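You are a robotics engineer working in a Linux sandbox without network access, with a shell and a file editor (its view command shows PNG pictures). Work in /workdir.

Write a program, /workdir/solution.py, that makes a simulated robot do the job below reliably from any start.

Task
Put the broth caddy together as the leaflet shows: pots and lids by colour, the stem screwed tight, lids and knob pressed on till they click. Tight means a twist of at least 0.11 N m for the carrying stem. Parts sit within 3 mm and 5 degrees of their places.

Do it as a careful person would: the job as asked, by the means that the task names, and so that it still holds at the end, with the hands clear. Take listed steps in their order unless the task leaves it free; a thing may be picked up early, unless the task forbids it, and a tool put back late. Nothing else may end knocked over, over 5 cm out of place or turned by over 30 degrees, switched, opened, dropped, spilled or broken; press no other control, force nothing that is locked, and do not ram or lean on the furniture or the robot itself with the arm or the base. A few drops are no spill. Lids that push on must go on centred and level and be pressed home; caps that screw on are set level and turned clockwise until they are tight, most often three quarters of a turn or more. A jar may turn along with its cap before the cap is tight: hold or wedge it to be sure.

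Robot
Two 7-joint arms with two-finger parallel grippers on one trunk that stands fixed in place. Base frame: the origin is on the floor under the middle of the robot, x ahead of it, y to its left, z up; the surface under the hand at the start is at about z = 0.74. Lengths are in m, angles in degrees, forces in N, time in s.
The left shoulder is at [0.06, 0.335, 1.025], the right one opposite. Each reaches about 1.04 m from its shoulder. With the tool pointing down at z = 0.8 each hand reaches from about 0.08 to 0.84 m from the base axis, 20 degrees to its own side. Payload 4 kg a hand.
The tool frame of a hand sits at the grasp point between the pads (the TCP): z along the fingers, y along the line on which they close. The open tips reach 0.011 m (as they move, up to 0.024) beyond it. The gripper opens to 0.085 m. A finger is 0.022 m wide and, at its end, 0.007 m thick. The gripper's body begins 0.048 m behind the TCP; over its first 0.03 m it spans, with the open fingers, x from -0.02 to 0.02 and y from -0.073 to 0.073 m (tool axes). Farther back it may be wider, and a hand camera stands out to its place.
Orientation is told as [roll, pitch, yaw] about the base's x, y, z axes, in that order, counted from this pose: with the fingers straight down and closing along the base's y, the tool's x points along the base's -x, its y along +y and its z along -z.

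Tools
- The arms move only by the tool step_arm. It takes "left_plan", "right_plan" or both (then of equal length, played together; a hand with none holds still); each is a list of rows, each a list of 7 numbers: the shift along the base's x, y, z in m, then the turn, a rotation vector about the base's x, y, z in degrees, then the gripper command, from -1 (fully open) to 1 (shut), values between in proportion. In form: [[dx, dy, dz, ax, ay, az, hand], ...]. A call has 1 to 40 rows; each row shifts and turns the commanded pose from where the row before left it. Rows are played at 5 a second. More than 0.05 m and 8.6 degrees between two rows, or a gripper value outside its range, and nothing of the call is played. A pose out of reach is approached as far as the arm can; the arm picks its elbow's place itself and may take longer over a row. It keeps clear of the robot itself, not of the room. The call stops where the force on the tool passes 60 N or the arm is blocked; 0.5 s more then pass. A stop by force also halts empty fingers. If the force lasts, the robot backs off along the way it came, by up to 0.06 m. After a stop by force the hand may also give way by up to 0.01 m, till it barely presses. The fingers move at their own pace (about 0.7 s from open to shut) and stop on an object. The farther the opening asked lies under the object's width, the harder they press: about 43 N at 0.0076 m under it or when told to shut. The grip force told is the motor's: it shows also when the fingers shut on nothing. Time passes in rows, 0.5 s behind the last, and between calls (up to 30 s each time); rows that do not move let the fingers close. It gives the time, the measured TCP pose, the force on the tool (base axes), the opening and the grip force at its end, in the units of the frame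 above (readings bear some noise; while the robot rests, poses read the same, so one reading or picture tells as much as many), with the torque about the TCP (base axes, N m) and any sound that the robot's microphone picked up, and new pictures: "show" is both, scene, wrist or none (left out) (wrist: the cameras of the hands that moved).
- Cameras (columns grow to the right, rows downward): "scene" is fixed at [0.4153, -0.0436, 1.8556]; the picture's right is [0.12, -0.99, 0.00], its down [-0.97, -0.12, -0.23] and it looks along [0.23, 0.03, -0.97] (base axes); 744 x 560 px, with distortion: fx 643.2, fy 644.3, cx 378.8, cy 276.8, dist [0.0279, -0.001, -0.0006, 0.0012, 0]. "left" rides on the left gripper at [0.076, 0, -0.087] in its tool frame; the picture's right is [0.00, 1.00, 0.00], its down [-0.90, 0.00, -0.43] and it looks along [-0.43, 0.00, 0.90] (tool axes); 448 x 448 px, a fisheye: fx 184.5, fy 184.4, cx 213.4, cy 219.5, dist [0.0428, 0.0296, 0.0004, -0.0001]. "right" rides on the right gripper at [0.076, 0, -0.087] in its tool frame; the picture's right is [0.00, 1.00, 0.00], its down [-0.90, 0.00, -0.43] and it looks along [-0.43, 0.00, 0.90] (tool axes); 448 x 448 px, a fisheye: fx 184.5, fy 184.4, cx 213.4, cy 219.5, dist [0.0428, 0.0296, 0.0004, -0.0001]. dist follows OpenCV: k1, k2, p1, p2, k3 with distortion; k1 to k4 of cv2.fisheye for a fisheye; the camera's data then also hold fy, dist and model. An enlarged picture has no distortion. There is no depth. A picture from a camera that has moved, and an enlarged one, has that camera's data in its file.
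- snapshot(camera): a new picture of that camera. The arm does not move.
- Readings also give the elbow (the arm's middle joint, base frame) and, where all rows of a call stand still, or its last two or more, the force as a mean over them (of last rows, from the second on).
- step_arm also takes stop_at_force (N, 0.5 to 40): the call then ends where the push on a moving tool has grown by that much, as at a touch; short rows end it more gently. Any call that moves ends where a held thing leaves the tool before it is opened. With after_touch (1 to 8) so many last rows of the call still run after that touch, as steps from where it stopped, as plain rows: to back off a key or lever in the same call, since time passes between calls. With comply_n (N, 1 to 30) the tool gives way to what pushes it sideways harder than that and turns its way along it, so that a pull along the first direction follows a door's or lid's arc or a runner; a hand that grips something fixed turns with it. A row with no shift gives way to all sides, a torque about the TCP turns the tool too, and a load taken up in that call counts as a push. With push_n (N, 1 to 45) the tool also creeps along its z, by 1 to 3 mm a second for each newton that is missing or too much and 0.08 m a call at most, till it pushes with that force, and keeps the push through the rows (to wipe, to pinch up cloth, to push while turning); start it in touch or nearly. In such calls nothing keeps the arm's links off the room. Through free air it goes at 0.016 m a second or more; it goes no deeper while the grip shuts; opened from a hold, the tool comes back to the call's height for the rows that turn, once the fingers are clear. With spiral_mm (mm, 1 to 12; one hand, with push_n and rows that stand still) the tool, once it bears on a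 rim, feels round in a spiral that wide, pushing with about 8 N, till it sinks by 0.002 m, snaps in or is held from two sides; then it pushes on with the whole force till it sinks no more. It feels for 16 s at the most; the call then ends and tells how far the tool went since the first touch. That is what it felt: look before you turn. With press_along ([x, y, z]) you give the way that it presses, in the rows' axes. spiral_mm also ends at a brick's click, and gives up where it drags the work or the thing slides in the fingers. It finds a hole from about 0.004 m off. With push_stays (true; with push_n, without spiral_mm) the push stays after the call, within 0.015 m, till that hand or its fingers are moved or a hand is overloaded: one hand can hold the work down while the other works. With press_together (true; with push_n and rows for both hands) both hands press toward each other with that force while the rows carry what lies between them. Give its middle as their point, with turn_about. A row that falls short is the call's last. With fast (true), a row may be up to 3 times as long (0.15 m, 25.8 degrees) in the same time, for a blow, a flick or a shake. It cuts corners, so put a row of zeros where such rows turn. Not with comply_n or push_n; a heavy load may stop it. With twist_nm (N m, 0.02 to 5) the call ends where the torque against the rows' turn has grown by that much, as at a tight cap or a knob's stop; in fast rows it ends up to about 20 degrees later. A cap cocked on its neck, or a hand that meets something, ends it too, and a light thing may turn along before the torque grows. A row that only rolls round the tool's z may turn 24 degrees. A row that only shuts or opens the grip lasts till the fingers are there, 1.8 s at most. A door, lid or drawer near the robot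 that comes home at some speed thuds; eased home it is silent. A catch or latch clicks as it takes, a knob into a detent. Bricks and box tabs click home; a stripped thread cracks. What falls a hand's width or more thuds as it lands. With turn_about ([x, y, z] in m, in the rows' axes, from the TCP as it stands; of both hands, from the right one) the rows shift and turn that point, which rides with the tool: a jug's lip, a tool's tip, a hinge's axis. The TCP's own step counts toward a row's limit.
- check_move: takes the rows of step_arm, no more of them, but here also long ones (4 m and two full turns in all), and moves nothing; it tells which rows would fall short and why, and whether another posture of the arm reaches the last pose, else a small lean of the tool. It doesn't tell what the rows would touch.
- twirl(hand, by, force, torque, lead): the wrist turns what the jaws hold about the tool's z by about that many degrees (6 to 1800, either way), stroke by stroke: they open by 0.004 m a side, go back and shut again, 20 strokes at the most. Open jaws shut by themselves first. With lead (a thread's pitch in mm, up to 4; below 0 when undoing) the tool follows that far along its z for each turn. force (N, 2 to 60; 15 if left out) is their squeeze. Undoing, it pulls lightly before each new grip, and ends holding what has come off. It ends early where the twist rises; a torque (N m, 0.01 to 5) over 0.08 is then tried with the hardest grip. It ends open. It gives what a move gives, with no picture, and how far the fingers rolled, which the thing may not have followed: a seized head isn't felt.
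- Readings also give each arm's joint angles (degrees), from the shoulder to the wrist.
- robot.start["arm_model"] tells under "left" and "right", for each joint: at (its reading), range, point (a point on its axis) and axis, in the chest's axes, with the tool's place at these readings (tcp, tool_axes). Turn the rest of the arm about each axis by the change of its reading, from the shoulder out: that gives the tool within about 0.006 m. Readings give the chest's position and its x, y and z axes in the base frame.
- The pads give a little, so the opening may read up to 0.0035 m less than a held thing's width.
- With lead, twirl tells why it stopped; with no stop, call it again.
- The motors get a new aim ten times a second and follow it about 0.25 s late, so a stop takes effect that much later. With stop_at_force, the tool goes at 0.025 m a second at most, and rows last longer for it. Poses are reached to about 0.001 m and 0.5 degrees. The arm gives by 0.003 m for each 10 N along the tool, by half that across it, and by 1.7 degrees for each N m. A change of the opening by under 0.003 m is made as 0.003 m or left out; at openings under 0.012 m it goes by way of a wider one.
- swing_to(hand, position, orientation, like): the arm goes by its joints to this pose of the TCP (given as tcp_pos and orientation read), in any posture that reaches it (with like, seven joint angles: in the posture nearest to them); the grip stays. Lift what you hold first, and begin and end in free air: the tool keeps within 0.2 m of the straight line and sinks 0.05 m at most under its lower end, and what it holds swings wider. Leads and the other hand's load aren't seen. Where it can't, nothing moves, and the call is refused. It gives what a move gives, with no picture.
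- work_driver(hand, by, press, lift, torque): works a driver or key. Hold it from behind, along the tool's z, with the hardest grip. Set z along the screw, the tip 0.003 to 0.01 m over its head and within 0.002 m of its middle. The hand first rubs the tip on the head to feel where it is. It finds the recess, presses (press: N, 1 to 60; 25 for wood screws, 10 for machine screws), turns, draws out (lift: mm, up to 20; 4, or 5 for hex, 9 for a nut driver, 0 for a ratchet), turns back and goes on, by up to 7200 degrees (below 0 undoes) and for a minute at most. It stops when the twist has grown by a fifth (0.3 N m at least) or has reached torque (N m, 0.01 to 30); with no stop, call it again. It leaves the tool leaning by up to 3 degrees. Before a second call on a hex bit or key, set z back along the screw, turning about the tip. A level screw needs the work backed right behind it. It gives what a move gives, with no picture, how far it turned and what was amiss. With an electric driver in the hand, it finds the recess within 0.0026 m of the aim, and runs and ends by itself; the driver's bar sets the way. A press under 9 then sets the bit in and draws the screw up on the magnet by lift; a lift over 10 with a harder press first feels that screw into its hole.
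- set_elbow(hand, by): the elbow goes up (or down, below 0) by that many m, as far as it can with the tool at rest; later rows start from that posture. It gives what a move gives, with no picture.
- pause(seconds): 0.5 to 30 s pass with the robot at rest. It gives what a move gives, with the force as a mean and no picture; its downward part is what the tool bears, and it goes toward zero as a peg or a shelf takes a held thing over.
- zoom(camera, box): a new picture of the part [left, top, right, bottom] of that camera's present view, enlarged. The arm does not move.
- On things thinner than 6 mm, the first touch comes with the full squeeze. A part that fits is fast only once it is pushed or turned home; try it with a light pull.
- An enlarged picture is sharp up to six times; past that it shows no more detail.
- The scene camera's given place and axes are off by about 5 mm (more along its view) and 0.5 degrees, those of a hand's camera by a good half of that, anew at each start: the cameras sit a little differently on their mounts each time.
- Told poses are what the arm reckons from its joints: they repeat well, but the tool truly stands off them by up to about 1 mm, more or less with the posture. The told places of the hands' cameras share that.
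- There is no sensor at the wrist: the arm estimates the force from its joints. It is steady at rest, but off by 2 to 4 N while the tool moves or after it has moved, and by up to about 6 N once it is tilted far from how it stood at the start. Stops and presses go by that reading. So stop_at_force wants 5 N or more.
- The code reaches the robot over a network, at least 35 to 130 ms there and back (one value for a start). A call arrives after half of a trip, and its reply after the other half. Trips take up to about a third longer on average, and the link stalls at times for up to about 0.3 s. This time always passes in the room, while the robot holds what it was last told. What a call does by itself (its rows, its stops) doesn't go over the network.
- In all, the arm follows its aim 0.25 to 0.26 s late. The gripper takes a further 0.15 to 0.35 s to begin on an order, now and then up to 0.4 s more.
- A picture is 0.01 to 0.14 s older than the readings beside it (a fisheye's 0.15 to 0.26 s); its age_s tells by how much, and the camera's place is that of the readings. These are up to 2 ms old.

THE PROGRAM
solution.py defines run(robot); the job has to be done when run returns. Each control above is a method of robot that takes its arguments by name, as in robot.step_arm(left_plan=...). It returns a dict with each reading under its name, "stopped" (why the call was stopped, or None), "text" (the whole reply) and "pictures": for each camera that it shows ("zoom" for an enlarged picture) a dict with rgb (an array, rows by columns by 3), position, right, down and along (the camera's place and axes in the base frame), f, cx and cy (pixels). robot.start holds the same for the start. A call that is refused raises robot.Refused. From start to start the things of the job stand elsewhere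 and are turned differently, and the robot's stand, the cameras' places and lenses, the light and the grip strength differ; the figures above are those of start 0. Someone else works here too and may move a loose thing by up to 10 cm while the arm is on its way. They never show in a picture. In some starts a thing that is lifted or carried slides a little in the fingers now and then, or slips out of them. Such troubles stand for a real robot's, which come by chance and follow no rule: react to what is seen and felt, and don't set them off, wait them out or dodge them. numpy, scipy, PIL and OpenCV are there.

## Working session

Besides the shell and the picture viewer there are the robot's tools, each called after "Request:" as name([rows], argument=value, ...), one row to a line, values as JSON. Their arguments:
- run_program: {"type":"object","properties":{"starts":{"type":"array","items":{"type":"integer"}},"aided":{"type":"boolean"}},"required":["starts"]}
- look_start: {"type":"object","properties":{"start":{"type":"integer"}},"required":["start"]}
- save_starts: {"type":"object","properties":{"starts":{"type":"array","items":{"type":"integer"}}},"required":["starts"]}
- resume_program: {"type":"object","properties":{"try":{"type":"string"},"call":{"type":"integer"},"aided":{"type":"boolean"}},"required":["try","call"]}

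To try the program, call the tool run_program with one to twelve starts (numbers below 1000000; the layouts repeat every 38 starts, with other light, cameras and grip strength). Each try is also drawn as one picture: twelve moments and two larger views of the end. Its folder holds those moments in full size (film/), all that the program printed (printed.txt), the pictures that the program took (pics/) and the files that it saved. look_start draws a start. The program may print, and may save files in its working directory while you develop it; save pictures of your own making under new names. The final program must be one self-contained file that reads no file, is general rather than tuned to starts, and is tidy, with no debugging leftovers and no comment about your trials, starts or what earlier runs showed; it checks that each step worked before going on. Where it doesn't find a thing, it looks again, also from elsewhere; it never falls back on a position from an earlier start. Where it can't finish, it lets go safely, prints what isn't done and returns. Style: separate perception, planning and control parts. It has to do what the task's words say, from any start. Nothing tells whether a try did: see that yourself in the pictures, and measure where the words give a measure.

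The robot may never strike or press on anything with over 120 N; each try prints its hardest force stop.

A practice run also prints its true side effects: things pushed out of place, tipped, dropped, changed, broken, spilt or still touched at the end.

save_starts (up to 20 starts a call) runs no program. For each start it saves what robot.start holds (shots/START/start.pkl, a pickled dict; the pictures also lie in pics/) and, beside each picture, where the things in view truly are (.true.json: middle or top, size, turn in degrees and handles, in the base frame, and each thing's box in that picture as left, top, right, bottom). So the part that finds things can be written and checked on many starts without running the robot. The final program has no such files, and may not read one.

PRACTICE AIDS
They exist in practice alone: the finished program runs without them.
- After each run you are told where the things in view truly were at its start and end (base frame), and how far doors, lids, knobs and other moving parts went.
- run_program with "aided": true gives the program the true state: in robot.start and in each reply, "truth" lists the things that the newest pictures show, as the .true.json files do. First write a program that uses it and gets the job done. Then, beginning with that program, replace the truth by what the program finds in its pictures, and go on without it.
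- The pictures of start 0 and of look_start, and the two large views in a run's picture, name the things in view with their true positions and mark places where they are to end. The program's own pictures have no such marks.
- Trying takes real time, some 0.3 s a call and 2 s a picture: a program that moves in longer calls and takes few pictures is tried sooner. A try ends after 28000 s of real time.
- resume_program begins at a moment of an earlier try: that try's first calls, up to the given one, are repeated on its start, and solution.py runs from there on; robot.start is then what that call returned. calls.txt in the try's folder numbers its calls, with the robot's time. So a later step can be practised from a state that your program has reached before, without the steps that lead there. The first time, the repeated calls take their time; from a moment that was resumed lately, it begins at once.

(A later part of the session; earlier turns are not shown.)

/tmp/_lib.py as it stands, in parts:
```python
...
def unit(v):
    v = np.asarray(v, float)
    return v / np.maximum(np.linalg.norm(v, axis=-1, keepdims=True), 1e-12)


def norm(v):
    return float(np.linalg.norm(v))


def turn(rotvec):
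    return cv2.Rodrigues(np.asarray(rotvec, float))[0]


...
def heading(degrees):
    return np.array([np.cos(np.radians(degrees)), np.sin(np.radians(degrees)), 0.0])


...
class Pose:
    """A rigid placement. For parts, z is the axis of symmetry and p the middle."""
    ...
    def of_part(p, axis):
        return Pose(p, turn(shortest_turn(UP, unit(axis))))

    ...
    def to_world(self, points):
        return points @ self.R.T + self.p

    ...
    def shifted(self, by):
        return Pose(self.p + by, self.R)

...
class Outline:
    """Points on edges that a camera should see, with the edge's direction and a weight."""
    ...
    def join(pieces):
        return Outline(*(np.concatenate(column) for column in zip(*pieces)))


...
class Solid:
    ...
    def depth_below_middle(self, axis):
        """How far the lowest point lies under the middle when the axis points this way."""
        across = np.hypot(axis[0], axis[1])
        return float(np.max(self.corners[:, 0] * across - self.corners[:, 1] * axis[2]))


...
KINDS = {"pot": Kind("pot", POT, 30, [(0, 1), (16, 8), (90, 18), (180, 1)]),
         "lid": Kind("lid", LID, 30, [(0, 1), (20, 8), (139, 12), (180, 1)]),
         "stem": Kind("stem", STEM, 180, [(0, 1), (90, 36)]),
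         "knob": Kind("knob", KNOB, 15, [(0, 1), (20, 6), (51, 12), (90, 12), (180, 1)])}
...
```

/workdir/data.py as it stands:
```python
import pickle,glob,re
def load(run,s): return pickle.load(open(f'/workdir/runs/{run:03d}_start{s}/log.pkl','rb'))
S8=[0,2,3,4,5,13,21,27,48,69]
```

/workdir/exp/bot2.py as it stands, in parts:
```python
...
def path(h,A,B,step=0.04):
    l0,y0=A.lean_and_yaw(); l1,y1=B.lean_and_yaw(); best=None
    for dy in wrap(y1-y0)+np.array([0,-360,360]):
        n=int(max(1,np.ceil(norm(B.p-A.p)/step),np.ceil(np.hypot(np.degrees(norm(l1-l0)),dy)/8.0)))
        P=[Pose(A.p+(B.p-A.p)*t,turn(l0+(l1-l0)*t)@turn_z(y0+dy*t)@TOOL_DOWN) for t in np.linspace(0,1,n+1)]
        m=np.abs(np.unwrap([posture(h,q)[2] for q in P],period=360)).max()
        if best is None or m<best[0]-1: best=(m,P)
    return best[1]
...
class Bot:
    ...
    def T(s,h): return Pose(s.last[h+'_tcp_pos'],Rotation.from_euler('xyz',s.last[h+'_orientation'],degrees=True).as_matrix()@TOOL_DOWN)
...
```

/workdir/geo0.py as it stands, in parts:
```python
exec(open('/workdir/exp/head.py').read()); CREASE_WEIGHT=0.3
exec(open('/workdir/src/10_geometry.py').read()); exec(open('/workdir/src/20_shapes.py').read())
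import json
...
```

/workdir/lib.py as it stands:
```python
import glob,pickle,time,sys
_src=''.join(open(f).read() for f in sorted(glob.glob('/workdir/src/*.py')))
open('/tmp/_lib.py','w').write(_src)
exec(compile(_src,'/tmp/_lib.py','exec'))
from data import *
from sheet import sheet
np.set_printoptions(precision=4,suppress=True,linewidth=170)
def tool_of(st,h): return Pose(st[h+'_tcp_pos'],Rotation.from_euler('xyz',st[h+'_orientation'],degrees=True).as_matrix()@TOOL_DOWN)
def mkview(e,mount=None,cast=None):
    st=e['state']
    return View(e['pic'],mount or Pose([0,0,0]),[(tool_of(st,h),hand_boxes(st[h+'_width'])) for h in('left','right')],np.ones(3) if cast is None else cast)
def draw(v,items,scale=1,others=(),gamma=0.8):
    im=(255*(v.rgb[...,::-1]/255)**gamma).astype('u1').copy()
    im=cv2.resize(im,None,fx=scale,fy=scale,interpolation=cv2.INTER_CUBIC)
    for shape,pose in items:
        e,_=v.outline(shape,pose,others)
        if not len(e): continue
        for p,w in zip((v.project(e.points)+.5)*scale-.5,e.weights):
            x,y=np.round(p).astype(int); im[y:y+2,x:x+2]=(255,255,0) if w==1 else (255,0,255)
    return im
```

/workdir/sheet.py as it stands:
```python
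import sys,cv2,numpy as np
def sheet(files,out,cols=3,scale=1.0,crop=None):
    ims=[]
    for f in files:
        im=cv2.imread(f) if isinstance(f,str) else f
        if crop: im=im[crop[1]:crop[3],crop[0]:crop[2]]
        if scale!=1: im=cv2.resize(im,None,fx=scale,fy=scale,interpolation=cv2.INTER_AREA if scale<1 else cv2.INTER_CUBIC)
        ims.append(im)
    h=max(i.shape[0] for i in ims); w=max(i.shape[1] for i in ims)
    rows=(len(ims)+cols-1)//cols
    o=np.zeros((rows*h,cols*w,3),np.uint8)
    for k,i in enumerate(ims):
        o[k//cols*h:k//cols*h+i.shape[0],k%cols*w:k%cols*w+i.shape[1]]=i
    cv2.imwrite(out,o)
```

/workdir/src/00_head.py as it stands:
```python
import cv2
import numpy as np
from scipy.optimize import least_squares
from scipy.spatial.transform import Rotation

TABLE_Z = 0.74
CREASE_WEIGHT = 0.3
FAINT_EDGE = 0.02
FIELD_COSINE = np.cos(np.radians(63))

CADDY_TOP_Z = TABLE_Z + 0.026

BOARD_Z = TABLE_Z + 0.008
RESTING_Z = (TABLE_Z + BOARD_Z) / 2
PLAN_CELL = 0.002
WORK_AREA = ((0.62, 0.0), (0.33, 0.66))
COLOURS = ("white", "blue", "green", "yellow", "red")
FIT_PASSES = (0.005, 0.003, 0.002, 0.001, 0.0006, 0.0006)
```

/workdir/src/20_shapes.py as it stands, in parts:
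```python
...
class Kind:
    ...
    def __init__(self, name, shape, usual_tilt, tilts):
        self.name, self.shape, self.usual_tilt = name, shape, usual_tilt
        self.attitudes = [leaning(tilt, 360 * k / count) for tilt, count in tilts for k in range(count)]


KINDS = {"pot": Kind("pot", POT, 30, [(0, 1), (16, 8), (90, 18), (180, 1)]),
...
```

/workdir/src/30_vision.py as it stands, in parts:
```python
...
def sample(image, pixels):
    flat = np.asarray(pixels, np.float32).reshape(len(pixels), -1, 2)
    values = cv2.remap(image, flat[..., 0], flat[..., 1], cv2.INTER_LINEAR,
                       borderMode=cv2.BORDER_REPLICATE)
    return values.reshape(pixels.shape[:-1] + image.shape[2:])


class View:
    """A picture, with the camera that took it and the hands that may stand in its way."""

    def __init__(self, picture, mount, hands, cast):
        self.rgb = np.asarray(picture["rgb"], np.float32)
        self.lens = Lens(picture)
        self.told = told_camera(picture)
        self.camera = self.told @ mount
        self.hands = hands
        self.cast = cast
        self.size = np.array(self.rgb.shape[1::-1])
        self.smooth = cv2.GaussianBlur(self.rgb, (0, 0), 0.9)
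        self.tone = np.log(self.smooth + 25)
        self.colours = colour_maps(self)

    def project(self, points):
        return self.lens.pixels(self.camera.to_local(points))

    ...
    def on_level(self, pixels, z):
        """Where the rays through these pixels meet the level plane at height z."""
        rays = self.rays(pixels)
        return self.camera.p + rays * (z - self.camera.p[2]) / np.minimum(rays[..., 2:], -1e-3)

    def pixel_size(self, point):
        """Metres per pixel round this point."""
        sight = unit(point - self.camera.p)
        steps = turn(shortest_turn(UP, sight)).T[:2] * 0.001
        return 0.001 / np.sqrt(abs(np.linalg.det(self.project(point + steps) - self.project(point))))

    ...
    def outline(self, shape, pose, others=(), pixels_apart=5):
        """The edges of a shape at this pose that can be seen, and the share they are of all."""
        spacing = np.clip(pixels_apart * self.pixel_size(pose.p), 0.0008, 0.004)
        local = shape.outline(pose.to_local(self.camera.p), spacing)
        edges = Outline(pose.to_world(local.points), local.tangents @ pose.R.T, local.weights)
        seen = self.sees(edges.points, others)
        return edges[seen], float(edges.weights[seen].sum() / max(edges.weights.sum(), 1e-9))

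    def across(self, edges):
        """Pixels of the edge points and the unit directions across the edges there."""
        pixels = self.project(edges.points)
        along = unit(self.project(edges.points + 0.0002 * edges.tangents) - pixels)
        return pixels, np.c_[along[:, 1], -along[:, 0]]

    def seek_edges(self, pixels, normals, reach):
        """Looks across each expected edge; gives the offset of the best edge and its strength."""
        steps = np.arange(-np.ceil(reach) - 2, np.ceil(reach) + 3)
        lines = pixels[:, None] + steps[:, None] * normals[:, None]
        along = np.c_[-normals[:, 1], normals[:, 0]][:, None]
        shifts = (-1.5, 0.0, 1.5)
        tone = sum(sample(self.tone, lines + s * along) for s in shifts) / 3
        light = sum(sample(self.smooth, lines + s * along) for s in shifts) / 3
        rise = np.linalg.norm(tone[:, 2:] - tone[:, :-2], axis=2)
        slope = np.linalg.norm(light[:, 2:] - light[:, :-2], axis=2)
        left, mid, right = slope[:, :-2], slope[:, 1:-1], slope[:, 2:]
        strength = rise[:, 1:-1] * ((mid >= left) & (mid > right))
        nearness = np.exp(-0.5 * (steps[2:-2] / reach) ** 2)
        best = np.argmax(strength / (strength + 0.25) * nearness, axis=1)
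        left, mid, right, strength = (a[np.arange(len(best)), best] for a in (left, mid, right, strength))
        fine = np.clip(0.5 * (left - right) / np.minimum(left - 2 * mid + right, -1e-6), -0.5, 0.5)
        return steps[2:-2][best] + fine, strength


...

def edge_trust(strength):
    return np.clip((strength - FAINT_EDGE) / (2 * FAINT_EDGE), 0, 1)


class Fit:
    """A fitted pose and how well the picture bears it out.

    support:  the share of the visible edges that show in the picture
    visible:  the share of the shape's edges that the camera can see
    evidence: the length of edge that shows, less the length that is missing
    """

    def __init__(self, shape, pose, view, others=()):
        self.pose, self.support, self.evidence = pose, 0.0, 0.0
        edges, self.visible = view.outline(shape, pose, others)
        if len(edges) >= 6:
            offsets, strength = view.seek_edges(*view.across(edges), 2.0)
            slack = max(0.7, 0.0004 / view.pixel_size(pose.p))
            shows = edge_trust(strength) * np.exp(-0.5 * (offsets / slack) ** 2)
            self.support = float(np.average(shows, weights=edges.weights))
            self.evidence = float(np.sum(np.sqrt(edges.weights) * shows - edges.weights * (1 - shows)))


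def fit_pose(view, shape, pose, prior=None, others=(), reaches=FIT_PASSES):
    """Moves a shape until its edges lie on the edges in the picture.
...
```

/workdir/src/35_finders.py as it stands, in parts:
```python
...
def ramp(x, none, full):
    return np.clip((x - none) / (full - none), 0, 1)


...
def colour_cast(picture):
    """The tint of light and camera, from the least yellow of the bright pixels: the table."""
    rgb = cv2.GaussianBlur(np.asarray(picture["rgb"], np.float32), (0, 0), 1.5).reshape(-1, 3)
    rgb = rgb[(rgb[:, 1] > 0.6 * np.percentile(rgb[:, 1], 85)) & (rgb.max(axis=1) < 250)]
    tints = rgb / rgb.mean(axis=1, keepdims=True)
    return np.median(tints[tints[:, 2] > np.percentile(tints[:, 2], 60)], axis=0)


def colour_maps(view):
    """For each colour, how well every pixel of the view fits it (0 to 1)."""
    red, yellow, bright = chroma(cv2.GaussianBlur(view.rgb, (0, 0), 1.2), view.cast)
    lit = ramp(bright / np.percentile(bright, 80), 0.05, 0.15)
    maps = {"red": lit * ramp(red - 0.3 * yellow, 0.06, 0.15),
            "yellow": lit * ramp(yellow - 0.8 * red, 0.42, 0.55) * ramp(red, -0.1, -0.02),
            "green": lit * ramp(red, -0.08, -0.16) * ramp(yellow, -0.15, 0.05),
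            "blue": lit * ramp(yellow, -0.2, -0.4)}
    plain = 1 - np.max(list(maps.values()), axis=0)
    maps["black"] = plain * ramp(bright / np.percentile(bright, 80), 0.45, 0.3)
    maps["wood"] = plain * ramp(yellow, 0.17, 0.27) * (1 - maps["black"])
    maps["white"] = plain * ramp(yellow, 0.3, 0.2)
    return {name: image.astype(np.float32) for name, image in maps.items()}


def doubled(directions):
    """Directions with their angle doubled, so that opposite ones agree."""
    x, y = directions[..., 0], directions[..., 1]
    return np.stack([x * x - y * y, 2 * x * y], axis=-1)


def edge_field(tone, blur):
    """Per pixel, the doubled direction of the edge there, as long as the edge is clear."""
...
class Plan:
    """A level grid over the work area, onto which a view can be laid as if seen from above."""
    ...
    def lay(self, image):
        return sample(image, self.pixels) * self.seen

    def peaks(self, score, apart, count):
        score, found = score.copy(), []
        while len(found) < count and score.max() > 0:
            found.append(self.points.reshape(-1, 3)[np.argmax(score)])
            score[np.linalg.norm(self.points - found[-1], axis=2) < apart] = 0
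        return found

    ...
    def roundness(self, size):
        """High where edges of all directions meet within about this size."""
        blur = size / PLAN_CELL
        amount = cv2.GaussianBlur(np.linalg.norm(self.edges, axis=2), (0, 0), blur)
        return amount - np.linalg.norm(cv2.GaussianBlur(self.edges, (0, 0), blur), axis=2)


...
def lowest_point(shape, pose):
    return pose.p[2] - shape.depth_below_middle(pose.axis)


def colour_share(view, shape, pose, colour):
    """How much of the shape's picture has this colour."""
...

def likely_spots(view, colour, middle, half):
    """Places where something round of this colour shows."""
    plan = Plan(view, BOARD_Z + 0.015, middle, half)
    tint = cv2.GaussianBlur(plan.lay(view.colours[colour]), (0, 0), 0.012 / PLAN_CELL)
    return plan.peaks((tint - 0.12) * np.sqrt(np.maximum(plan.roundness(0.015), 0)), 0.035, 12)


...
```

View /workdir/pics/a.png

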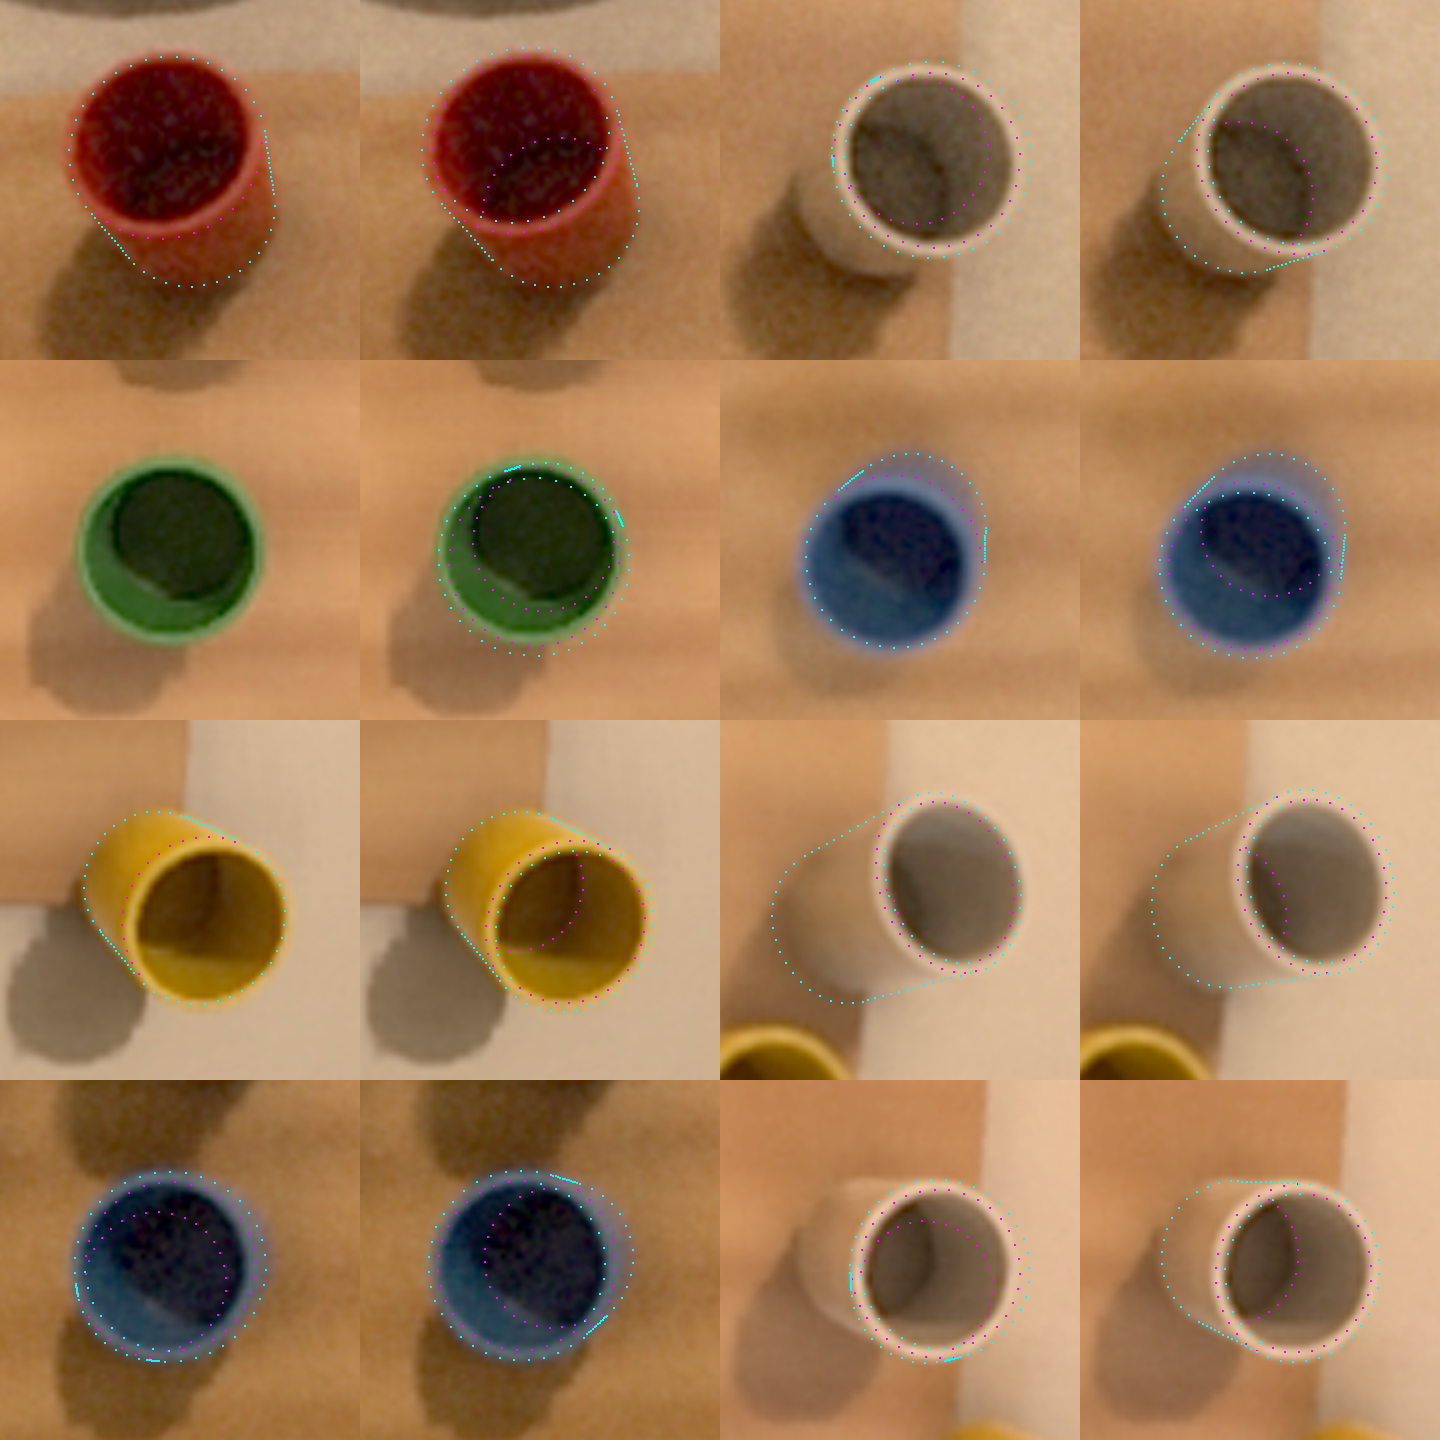

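```bash
cd /workdir && python - <<'E'
s=open('/workdir/src/30_vision.py').read()
s=s.replace("""        edges = Outline(pose.to_world(local.points), local.tangents @ pose.R.T, local.weights)
        seen""","""        edges = Outline(pose.to_world(local.points), local.tangents @ pose.R.T, local.weights)
        along_sight = np.sum(edges.tangents * unit(edges.points - self.camera.p), axis=1)
        drawn = np.cumsum(np.sqrt(np.maximum(1 - along_sight ** 2, 0)))
        edges = edges[np.diff(np.round(drawn), prepend=0) > 0]
        seen""")
open('/workdir/src/30_vision.py','w').write(s)
s=open('/workdir/src/35_finders.py').read()
i=s.index('def likely_spots')
s=s[:i]+'''def tinted_spots(view, colour):
    """Places where something round of this colour shows."""
    plan = Plan(view, BOARD_Z + 0.015, *WORK_AREA)
    tint = cv2.GaussianBlur(plan.lay(view.colours[colour]), (0, 0), 0.012 / PLAN_CELL)
    return plan.peaks((tint - 0.12) * np.sqrt(np.maximum(plan.roundness(0.015), 0)), 0.035, 16)


def guess_poses(view, kind, colour, spot, level=RESTING_Z, others=()):
    """Slides the kind's outline round a spot in each attitude; gives (score, pose), best first."""
    field = edge_field(view.tone, max(0.7, 0.001 / view.pixel_size(spot)))
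    steps = np.arange(-0.024, 0.025, 0.002)
    shifts = np.stack(np.meshgrid(steps, steps, [0.0]), axis=-1).reshape(-1, 3)
    guesses = []
    for axis in kind.attitudes:
        height = level + kind.shape.depth_below_middle(axis)
        pose = Pose.of_part(view.on_level(view.project(spot), height), axis)
        edges, share = view.outline(kind.shape, pose, others, 0.003 / view.pixel_size(spot))
        if share < 0.4:
            continue
        wanted = doubled(view.across(edges)[1]) * (edges.weights / edges.weights.sum())[:, None]
        scores = np.sum(sample(field, view.project(edges.points + shifts[:, None])) * wanted, axis=(1, 2))
        pose = pose.shifted(shifts[np.argmax(scores)])
        guesses.append((scores.max() * plausibility(view, kind, colour, pose), pose))
    return sorted(guesses, key=lambda guess: -guess[0])


def plausibility(view, kind, colour, pose):
    usual = 1.0 if pose.tilt < kind.usual_tilt else 0.75
    return usual * (0.25 + colour_share(view, kind.shape, pose, colour))


def search_part(view, kind, colour, spot, level=RESTING_Z, others=()):
    """The fit of a part that rests near the spot, or None where the picture doesn't show one."""
    def resting(pose):
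        return np.array([(lowest_point(kind.shape, pose) - level) / 0.002])

    guesses = guess_poses(view, kind, colour, spot, level, others)[:8]
    fits = [fit_pose(view, kind.shape, pose, resting, others) for _, pose in guesses]
    fits = [fit for fit in fits if fit.support > SURE_SUPPORT and fit.visible > 0.5
            and colour_share(view, kind.shape, fit.pose, colour) > 0.35]
    return max(fits, key=lambda fit: fit.evidence * plausibility(view, kind, colour, fit.pose), default=None)


'''
open('/workdir/src/35_finders.py','w').write(s)
open('/workdir/src/00_head.py','a').write('SURE_SUPPORT = 0.4\n\n\n')
E
cat > t_find.py <<'E'
from lib import *
def name_of(k,c): return {'pot':f'{c} broth pot','lid':f'{c} pot lid','stem':'carrying stem','knob':'carrying knob'}[k]
ALL=[('pot',c) for c in COLOURS[::-1]]+[('stem','black')],[('lid',c) for c in COLOURS[::-1]]+[('knob','black')]
M=pickle.load(open('mounts.pkl','rb'))
for s in [int(a) for a in sys.argv[1:]] or S8:
    D=load(8,s)['log']; T=D[-1]['truth']; c=T['broth caddy']
    cast={e['cam']:colour_cast(e['pic']) for e in D if e['name']=='survey'}
    for e in D:
        if e['name'] in('survey',):
            t=time.time(); v=mkview(e,Pose(*M[s,e['cam']]),cast=cast[e['cam']]); out=[]; taken=[]
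            for k,col in ALL[e['cam']=='right']:
                tt=T[name_of(k,col)]
                spots=tinted_spots(v,col); spots=[p for p in spots if norm(p[:2]-c['centre'][:2])>.11 and all(norm(p-q)>.035 for q in taken)]
                G=sorted([g for p in spots[:8] for g in guess_poses(v,KINDS[k],col,p)[:1]],key=lambda g:-g[0])
                rank=[i for i,g in enumerate(G) if norm(g[1].p-tt['centre'])<.02]; taken.append(np.array(tt['centre']))
                out.append(f"{col[:3]} r{rank[:1]} "+' '.join('%.2f'%g[0] for g in G[:2 if rank[:1]==[0] else 4]))
            print(s,e['cam'][0],' | '.join(out),'%.0fs'%(time.time()-t),flush=True)
    out=[]
    for k,col in ALL[0]+ALL[1]:
        tt=T[name_of(k,col)]
        for e in D:
            if e['name']!=name_of(k,col): continue
            v=mkview(e,Pose(*M[s,e['cam']]),cast=cast[e['cam']]); f=search_part(v,KINDS[k],col,np.array(tt['centre'])+[.008,-.008,0])
            if f is None: out.append(f'{k}{col[0]} NONE'); continue
            err=norm(f.pose.p-tt['centre'])*1e3
            out.append(f"{k}{col[0]} e{err:.0f} t{f.pose.tilt-tt['tilt']:.0f} s{f.support:.2f}"+(' !!!' if err>4 or abs(f.pose.tilt-tt['tilt'])>4 else ''))
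    print('    ',' | '.join(out))
E
python t_find.py 0 2 3 4 5 > /tmp/o1 & python t_find.py 13 21 27 48 69 > /tmp/o2; wait; cat /tmp/o1 /tmp/o2
```

```text
0 l red r[0] 0.67 0.67 | yel r[0] 0.93 0.90 | gre r[0] 1.01 0.94 | blu r[0] 1.06 1.04 | whi r[0] 0.86 0.86 | bla r[0] 0.87 0.76 18s
0 r red r[0] 0.83 0.66 | yel r[0] 0.85 0.85 | gre r[0] 0.84 0.83 | blu r[0] 0.94 0.93 | whi r[0] 0.91 0.34 | bla r[] 0.68 0.67 0.52 0.33 18s
     poty e1 t0 s0.95 | potg e1 t0 s0.93 | potb e1 t-0 s0.93 | potw e0 t0 s0.93 | potw e1 t0 s0.96 | stemb e10 t-2 s0.87 !!! | stemb e2 t5 s0.78 !!! | lidy e2 t0 s0.95 | lidw e2 t0 s0.90 | lidw e2 t0 s0.92 | knobb e7 t-13 s0.47 !!! | knobb e8 t-25 s0.40 !!!
2 l red r[0] 0.68 0.68 | yel r[0] 0.96 0.95 | gre r[0] 0.60 0.60 | blu r[0] 1.01 1.01 | whi r[0] 0.67 0.61 | bla r[0] 0.84 0.82 16s
2 r red r[0] 0.91 0.72 | yel r[0] 0.84 0.67 | gre r[0] 0.84 0.79 | blu r[0] 0.91 0.90 | whi r[0] 0.86 0.52 | bla r[] 0.32 0.28 0.26 0.24 11s
     poty e2 t0 s0.95 | potb e2 t0 s0.96 | potw e2 t0 s0.92 | potw e1 t1 s0.96 | stemb e2 t-2 s0.97 | stemb e3 t2 s0.94 | lidy e3 t0 s0.93 | lidw e2 t0 s0.88 | lidw e2 t0 s0.91 | knobb e3 t33 s0.88 !!! | knobb e3 t5 s0.90 !!!
3 l red r[0] 0.76 0.75 | yel r[0] 1.01 0.98 | gre r[0] 0.86 0.85 | blu r[0] 0.86 0.85 | whi r[0] 0.85 0.85 | bla r[0] 0.89 0.88 9s
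3 r red r[0] 0.87 0.86 | yel r[0] 0.87 0.86 | gre r[0] 0.84 0.77 | blu r[0] 0.92 0.61 | whi r[0] 0.86 0.64 | bla r[0] 1.05 0.30 8s
     poty e1 t0 s0.94 | potw e1 t0 s0.90 | potw e1 t0 s0.95 | stemb e2 t-2 s0.87 | stemb e2 t-1 s0.94 | lidy e2 t0 s0.91 | lidb e2 t0 s0.94 | lidw e2 t0 s0.86 | lidw e2 t0 s0.91 | knobb e2 t9 s0.91 !!! | knobb e3 t3 s0.89
4 l red r[0] 0.74 0.73 | yel r[0] 0.94 0.93 | gre r[0] 0.68 0.68 | blu r[0] 0.78 0.77 | whi r[0] 0.91 0.90 | bla r[0] 0.81 0.74 9s
4 r red r[0] 0.93 0.61 | yel r[0] 0.82 0.65 | gre r[0] 0.85 0.78 | blu r[0] 0.92 0.91 | whi r[0] 0.86 0.62 | bla r[0] 1.02 0.41 9s
     poty e1 t0 s0.95 | potw e1 t0 s0.93 | potw e1 t0 s0.96 | stemb e1 t-2 s0.84 | stemb e2 t-5 s0.89 !!! | lidy e2 t0 s0.93 | lidw e2 t0 s0.90 | lidw e2 t0 s0.88 | knobb NONE | knobb e2 t3 s0.92
5 l red r[0] 0.65 0.64 | yel r[0] 1.02 1.00 | gre r[0] 0.59 0.58 | blu r[0] 0.83 0.83 | whi r[0] 0.70 0.70 | bla r[0] 0.73 0.56 10s
5 r red r[0] 0.83 0.81 | yel r[0] 0.90 0.88 | gre r[0] 0.80 0.74 | blu r[0] 0.92 0.92 | whi r[0] 0.93 0.62 | bla r[0] 0.98 0.48 9s
     poty e1 t0 s0.94 | potw e1 t-0 s0.94 | potw e1 t-0 s0.96 | stemb e1 t2 s0.87 | stemb e2 t3 s0.87 | lidy e3 t0 s0.92 | lidw e2 t0 s0.89 | lidw e2 t0 s0.92 | knobb NONE | knobb e2 t9 s0.82 !!!
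13 l red r[0] 0.75 0.75 | yel r[0] 1.03 0.97 | gre r[0] 0.91 0.90 | blu r[0] 0.88 0.86 | whi r[0] 0.95 0.95 | bla r[0] 0.80 0.80 22s
13 r red r[0] 0.98 0.96 | yel r[0] 0.88 0.88 | gre r[0] 0.88 0.44 | blu r[0] 0.92 0.91 | whi r[0] 1.01 0.60 | bla r[0] 1.07 0.33 15s
     poty e0 t0 s0.96 | potw e1 t0 s0.91 | potw e1 t0 s0.96 | stemb e1 t3 s0.90 | stemb e3 t4 s0.84 !!! | lidy e1 t0 s0.94 | lidw e1 t0 s0.88 | lidw e1 t0 s0.92 | knobb NONE | knobb e1 t4 s0.87 !!!
21 l red r[0] 0.66 0.65 | yel r[0] 0.99 0.98 | gre r[0] 0.67 0.66 | blu r[0] 1.02 1.00 | whi r[0] 0.59 0.57 | bla r[0] 0.88 0.87 13s
21 r red r[0] 0.82 0.76 | yel r[0] 0.78 0.63 | gre r[0] 0.81 0.79 | blu r[0] 0.84 0.52 | whi r[0] 0.84 0.50 | bla r[0] 1.01 0.37 11s
     poty e1 t0 s0.95 | potb e1 t-0 s0.93 | potw e1 t0 s0.95 | potw e1 t0 s0.95 | stemb e2 t-2 s0.88 | stemb e2 t-2 s0.90 | lidr e2 t-0 s0.94 | lidy e2 t0 s0.91 | lidb e2 t-0 s0.88 | lidw e2 t0 s0.87 | lidw e2 t0 s0.89 | knobb NONE | knobb e3 t10 s0.89 !!!
27 l red r[0] 0.80 0.78 | yel r[0] 0.96 0.94 | gre r[0] 0.64 0.64 | blu r[0] 0.78 0.77 | whi r[0] 0.55 0.54 | bla r[0] 0.82 0.78 10s
27 r red r[0] 0.84 0.66 | yel r[0] 0.99 0.88 | gre r[0] 0.80 0.56 | blu r[0] 0.91 0.91 | whi r[1] 0.69 0.68 0.51 0.51 | bla r[0] 0.92 0.40 9s
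     poty e1 t0 s0.94 | potw e1 t0 s0.91 | potw e1 t0 s0.95 | stemb e1 t-3 s0.95 | stemb e3 t1 s0.92 | lidy e1 t0 s0.93 | lidw e1 t0 s0.88 | lidw e1 t0 s0.94 | knobb e5 t3 s0.75 !!! | knobb e2 t-0 s0.92
48 l red r[0] 0.62 0.61 | yel r[0] 0.91 0.91 | gre r[0] 0.66 0.61 | blu r[0] 0.80 0.80 | whi r[0] 0.62 0.61 | bla r[0] 0.65 0.64 10s
48 r red r[0] 0.95 0.91 | yel r[0] 0.87 0.64 | gre r[0] 0.83 0.77 | blu r[0] 0.87 0.61 | whi r[0] 1.00 0.59 | bla r[0] 0.99 0.68 9s
     poty e1 t0 s0.94 | potw e1 t0 s0.94 | potw e0 t0 s0.96 | stemb e3 t-2 s0.90 | stemb e6 t1 s0.87 !!! | lidy e1 t0 s0.91 | lidw e2 t0 s0.87 | lidw e1 t0 s0.93 | knobb e1 t2 s0.90 | knobb e1 t3 s0.89
69 l red r[0] 0.69 0.67 | yel r[0] 1.04 1.02 | gre r[0] 1.00 0.93 | blu r[0] 0.80 0.80 | whi r[0] 0.80 0.48 | bla r[0] 0.75 0.69 10s
69 r red r[0] 0.83 0.63 | yel r[0] 0.89 0.87 | gre r[0] 0.83 0.44 | blu r[0] 0.94 0.94 | whi r[0] 0.80 0.54 | bla r[0] 0.68 0.43 8s
     poty e1 t-1 s0.94 | potw e1 t0 s0.92 | potw e0 t0 s0.96 | stemb e1 t-2 s0.87 | stemb e3 t-2 s0.93 | lidr e2 t0 s0.93 | lidy e2 t0 s0.91 | lidw e2 t0 s0.86 | lidw e2 t0 s0.88 | knobb e4 t1 s0.88 | knobb e3 t2 s0.79
```

```bash
cd /workdir && cat > /tmp/a.py <<'E'
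import sys; sys.path.insert(0,'/workdir')
from lib import *
M=pickle.load(open('mounts.pkl','rb')); ims=[]
for s,k,i in ((0,'knob',0),(0,'knob',1),(2,'knob',0),(4,'knob',0),(21,'knob',1),(5,'knob',1),(0,'stem',0),(48,'stem',1)):
    D=load(8,s)['log']; T=D[-1]['truth']; e=[e for e in D if e['name']=='carrying '+k][i]; h=e['cam']
    v=mkview(e,Pose(*M[s,h]),cast=colour_cast([e for e in D if e['name']=='survey' and e['cam']==h][0]['pic'])); t=T['carrying '+k]
    G=guess_poses(v,KINDS[k],'black',np.array(t['centre'])+[.008,-.008,0])
    print(s,k,[(round(g[0],2),round(g[1].tilt),round(norm(g[1].p-t['centre'])*1e3)) for g in G[:8]])
    f=search_part(v,KINDS[k],'black',np.array(t['centre'])+[.008,-.008,0])
    ims.append(draw(v,[(KINDS[k].shape,f.pose if f else G[0][1])],gamma=.6)); ims.append(cv2.cvtColor((v.colours['black']*255).astype('u1'),cv2.COLOR_GRAY2BGR))
sheet(ims,'pics/a.png',4,0.85)
E
python /tmp/a.py
```

```text
0 knob [(np.float64(0.57), 0, 11), (np.float64(0.45), 51, 12), (np.float64(0.45), 51, 15), (np.float64(0.45), 20, 11), (np.float64(0.43), 51, 13), (np.float64(0.42), 51, 11), (np.float64(0.42), 20, 7), (np.float64(0.42), 51, 8)]
0 knob [(np.float64(0.59), 0, 3), (np.float64(0.54), 20, 8), (np.float64(0.5), 51, 6), (np.float64(0.5), 20, 6), (np.float64(0.49), 20, 8), (np.float64(0.49), 20, 6), (np.float64(0.48), 51, 6), (np.float64(0.47), 20, 6)]
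2 knob [(np.float64(0.48), 0, 6), (np.float64(0.43), 20, 3), (np.float64(0.42), 20, 3), (np.float64(0.36), 51, 6), (np.float64(0.36), 20, 3), (np.float64(0.36), 51, 4), (np.float64(0.35), 51, 4), (np.float64(0.35), 20, 2)]
4 knob [(np.float64(0.36), 0, 5), (np.float64(0.33), 20, 2), (np.float64(0.29), 20, 3), (np.float64(0.28), 20, 1), (np.float64(0.27), 51, 2), (np.float64(0.27), 20, 2), (np.float64(0.26), 20, 3), (np.float64(0.26), 51, 3)]
21 knob [(np.float64(0.86), 0, 6), (np.float64(0.66), 51, 4), (np.float64(0.65), 51, 6), (np.float64(0.65), 51, 6), (np.float64(0.64), 20, 4), (np.float64(0.63), 20, 4), (np.float64(0.61), 20, 3), (np.float64(0.61), 20, 3)]
5 knob [(np.float64(0.78), 0, 4), (np.float64(0.65), 51, 2), (np.float64(0.65), 51, 3), (np.float64(0.62), 20, 2), (np.float64(0.61), 20, 1), (np.float64(0.61), 51, 3), (np.float64(0.6), 20, 2), (np.float64(0.59), 20, 2)]
0 stem [(np.float64(0.65), 90, 4), (np.float64(0.62), 90, 10), (np.float64(0.5), 90, 10), (np.float64(0.49), 90, 14), (np.float64(0.49), 90, 8), (np.float64(0.46), 90, 11), (np.float64(0.34), 90, 14), (np.float64(0.33), 90, 17)]
48 stem [(np.float64(0.8), 90, 4), (np.float64(0.67), 90, 11), (np.float64(0.5), 90, 7), (np.float64(0.5), 90, 12), (np.float64(0.39), 90, 10), (np.float64(0.36), 90, 7), (np.float64(0.35), 90, 4), (np.float64(0.34), 90, 11)]
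```

View /workdir/pics/a.png

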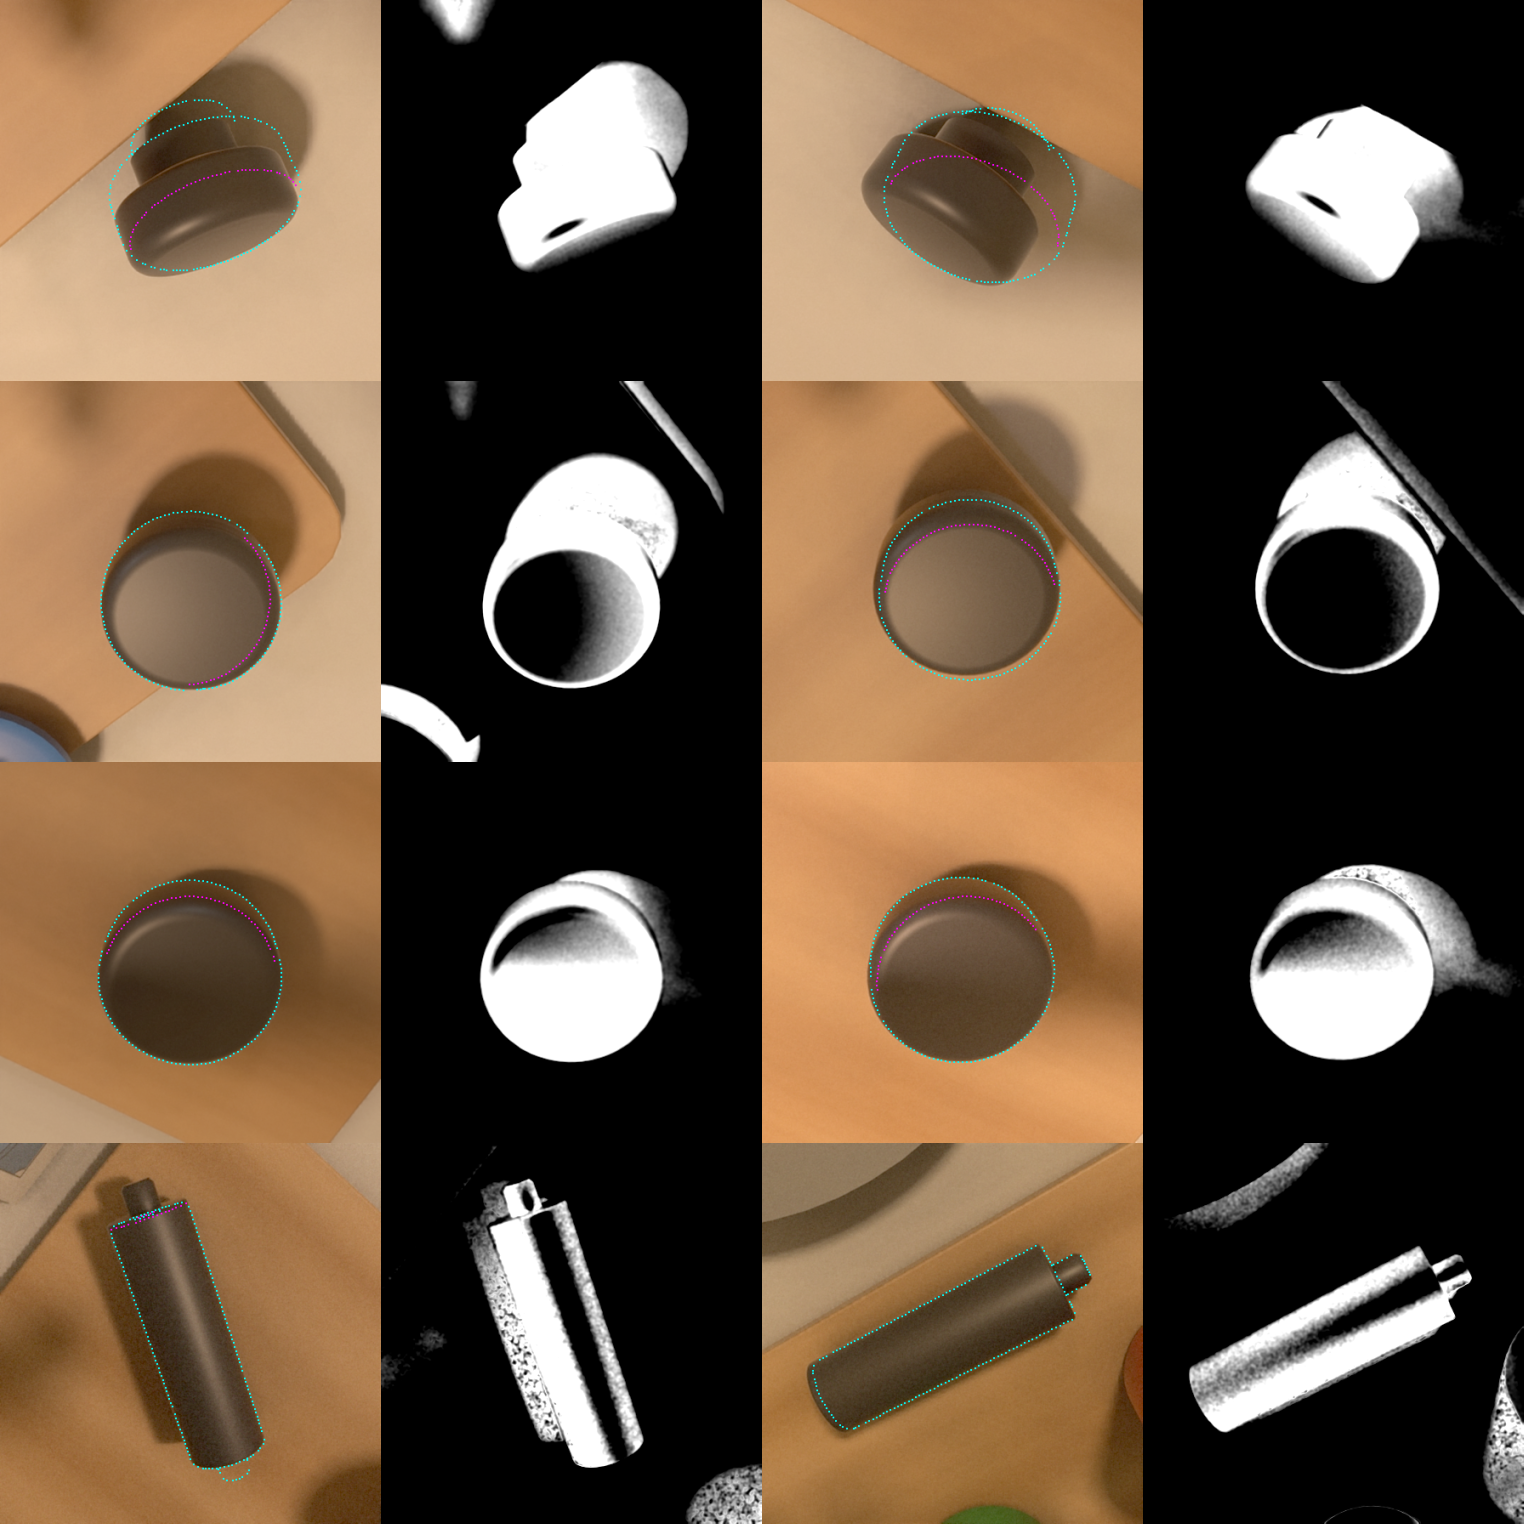

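```bash
cd /workdir && python - <<'E'
s=open('/workdir/src/30_vision.py').read()
s=s.replace("""        self.tone = np.log(self.smooth + 25)
""","""        self.tone = tone_of(self.smooth, cast)
        self.grain = float(np.median(np.linalg.norm(self.tone[::3, 2:] - self.tone[::3, :-2], axis=2)[
            self.smooth[::3, 1:-1].max(axis=2) > 25]))
""")
s=s.replace('''class View:''','''def tone_of(rgb, cast):
    """Logarithmic brightness and, stressed because shadows leave it alone, colour."""
    tone = np.log(rgb / cast + TONE_FLOOR).astype(np.float32)
    grey = tone.mean(axis=2, keepdims=True)
    return GREY_W * grey + COLOUR_W * (tone - grey)


class View:''')
s=s.replace('''        """Looks across each expected edge; gives the offset of the best edge and its strength."""''','''        """Looks across each expected edge; gives the offset of the best edge and its clarity."""''')
s=s.replace("""        return steps[2:-2][best] + fine, strength
""","""        faint = max(FAINT_EDGE, GRAIN_K * self.grain)
        return steps[2:-2][best] + fine, ramp(strength, faint, 3 * faint)
""")
i=s.index('def edge_trust'); j=s.index('class Fit:')
s=s[:i]+s[j:]
s=s.replace('offsets, strength = view.seek_edges','offsets, clarity = view.seek_edges').replace('edge_trust(strength)','clarity')
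open('/workdir/src/30_vision.py','w').write(s)
s=open('/workdir/src/35_finders.py').read()
s=s.replace("""    maps["black"] = plain * ramp(bright / np.percentile(bright, 80), 0.45, 0.3)
    maps["wood"] = plain * ramp(yellow, 0.17, 0.27) * (1 - maps["black"])
""","""    maps["black"] = plain * ramp(yellow, 0.45, 0.25) * ramp(bright / np.percentile(bright, 80), 0.8, 0.4)
    maps["wood"] = plain * ramp(yellow, 0.17, 0.27)
""")
i=s.index('def plausibility')
s=s[:i]+'''def plausibility(view, kind, colour, pose):
    flat = min(abs(pose.tilt - tilt) for tilt in kind.flat_tilts) < 1.5
    usual = 1.0 if flat else 0.9 if pose.tilt < kind.usual_tilt else 0.8
    return usual * (0.25 + min(colour_share(view, kind.shape, pose, colour), 0.75))


def variants(shape, pose):
    """Poses that a fit may have missed narrowly: slid along the axis, end for end, or tipped."""
    poses = [Pose.of_part(pose.p + slide * pose.axis, way * pose.axis)
             for way in (1, -1) for slide in (-0.008, -0.004, 0.004, 0.008)]
    return poses + [Pose(pose.p, pose.R @ turn(0.3 * heading(a))) for a in range(0, 360, 90)]


def search_part(view, kind, colour, spot, level=RESTING_Z, others=()):
    """The fit of a part that rests near the spot, or None where the picture doesn't show one."""
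    def fitted(start, tilt=None):
        def resting(pose):
            height = (lowest_point(kind.shape, pose) - level) / 0.002
            if tilt is None:
                return np.array([height])
            return np.r_[height, (pose.axis[:2] if tilt == 0 else pose.axis[2]) / 0.002]
        return fit_pose(view, kind.shape, start, resting, others)

    def merit(fit):
        return fit.evidence * plausibility(view, kind, colour, fit.pose) * (fit.visible > 0.5)

    guesses = [pose for _, pose in guess_poses(view, kind, colour, spot, level, others)]
    if not guesses:
        return None
    best = max((fitted(pose) for pose in guesses[:kind.tries]), key=merit)
    best = max([best] + [fitted(pose) for pose in variants(kind.shape, best.pose)], key=merit)
    flat = [fitted(pose, tilt) for tilt in kind.flat_tilts
            for pose in [best.pose] + guesses[:3] if abs(pose.tilt - tilt) < 25]
    best = max([best] + flat, key=merit)
    sure = best.support > SURE_SUPPORT and colour_share(view, kind.shape, best.pose, colour) > 0.35
    return best if sure and merit(best) > 0 else None


'''
open('/workdir/src/35_finders.py','w').write(s)
s=open('/workdir/src/20_shapes.py').read()
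s=s.replace("""        self.name, self.shape, self.usual_tilt = name, shape, usual_tilt
""","""        self.name, self.shape, self.usual_tilt = name, shape, usual_tilt
        self.flat_tilts = (0, 90) if name == "stem" else (0,)
        self.tries = 32 if name == "knob" else 6
""")
open('/workdir/src/20_shapes.py','w').write(s)
open('/workdir/src/00_head.py','a').write('TONE_FLOOR, GREY_W, COLOUR_W, GRAIN_K = 15, 0.7, 1.5, 1.0\n\n\n')
E
cat > t_black.py <<'E'
import lib
from lib import *
M=pickle.load(open('mounts.pkl','rb'))
lib.TONE_FLOOR,lib.GREY_W,lib.COLOUR_W,lib.GRAIN_K=map(float,sys.argv[1:5])
out=[];t0=time.time()
for s in S8:
    D=load(8,s)['log']; T=D[-1]['truth']
    cast={e['cam']:colour_cast(e['pic']) for e in D if e['name']=='survey'}
    for k in ('stem','knob'):
        tt=T['carrying '+k]
        for e in D:
            if e['name']!='carrying '+k: continue
            v=mkview(e,Pose(*M[s,e['cam']]),cast=cast[e['cam']]); f=search_part(v,KINDS[k],'black',np.array(tt['centre'])+[.008,-.008,0])
            if f is None: out.append(f'{s}{k} NONE'); continue
            err=norm(f.pose.p-tt['centre'])*1e3
            out.append(f"{s}{k} e{err:.0f} t{f.pose.tilt-tt['tilt']:.0f} s{f.support:.2f}"+(' !!!' if err>4 or abs(f.pose.tilt-tt['tilt'])>4 else ''))
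print(sys.argv[1:],round(time.time()-t0),' | '.join(out))
E
python t_black.py 15 0.7 1.5 1.0 & python t_black.py 15 1 1 1.0; wait
```

```text
['15', '1', '1', '1.0'] 50 0stem e4 t0 s0.87 !!! | 0stem e2 t0 s0.92 | 0knob e2 t1 s0.90 | 0knob e2 t0 s0.89 | 2stem e3 t-0 s0.92 | 2stem e3 t0 s0.93 | 2knob e2 t0 s0.93 | 2knob e2 t0 s0.89 | 3stem e2 t0 s0.92 | 3stem e2 t-1 s0.94 | 3knob e2 t0 s0.93 | 3knob e2 t0 s0.91 | 4stem e1 t-2 s0.84 | 4stem e2 t-5 s0.89 !!! | 4knob e2 t0 s0.95 | 4knob e2 t0 s0.94 | 5stem e3 t0 s0.86 | 5stem e4 t0 s0.87 !!! | 5knob e2 t0 s0.92 | 5knob e2 t0 s0.92 | 13stem e1 t3 s0.91 | 13stem e1 t0 s0.89 | 13knob e1 t1 s0.94 | 13knob e1 t0 s0.88 | 21stem e1 t0 s0.93 | 21stem e2 t-2 s0.90 | 21knob e2 t0 s0.92 | 21knob e2 t0 s0.91 | 27stem e1 t-3 s0.95 | 27stem e3 t0 s0.92 | 27knob e1 t0 s0.90 | 27knob e2 t-0 s0.93 | 48stem e3 t-2 s0.91 | 48stem e6 t0 s0.88 !!! | 48knob e1 t0 s0.91 | 48knob e1 t0 s0.89 | 69stem e3 t-0 s0.91 | 69stem e4 t-0 s0.91 | 69knob e4 t1 s0.90 | 69knob e3 t2 s0.83
['15', '0.7', '1.5', '1.0'] 53 0stem e4 t0 s0.87 | 0stem e2 t-0 s0.93 | 0knob e2 t1 s0.89 | 0knob e2 t0 s0.88 | 2stem e3 t-0 s0.92 | 2stem e3 t0 s0.93 | 2knob e2 t0 s0.92 | 2knob e2 t0 s0.89 | 3stem e2 t0 s0.92 | 3stem e2 t-1 s0.94 | 3knob e2 t0 s0.93 | 3knob e2 t0 s0.90 | 4stem e1 t-2 s0.83 | 4stem e2 t-5 s0.88 !!! | 4knob e2 t0 s0.95 | 4knob e2 t0 s0.93 | 5stem e1 t2 s0.87 | 5stem e4 t0 s0.87 !!! | 5knob e2 t0 s0.93 | 5knob e2 t0 s0.92 | 13stem e2 t3 s0.90 | 13stem e1 t0 s0.89 | 13knob e1 t0 s0.93 | 13knob e1 t0 s0.87 | 21stem e1 t0 s0.94 | 21stem e6 t1 s0.88 !!! | 21knob e2 t1 s0.91 | 21knob e2 t0 s0.91 | 27stem e1 t-3 s0.95 | 27stem e3 t0 s0.92 | 27knob e1 t0 s0.89 | 27knob e2 t-0 s0.93 | 48stem e3 t-2 s0.91 | 48stem e6 t0 s0.88 !!! | 48knob e1 t0 s0.91 | 48knob e1 t0 s0.88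 | 69stem e1 t-1 s0.87 | 69stem e4 t-0 s0.91 | 69knob e4 t1 s0.89 !!! | 69knob e3 t2 s0.82
```

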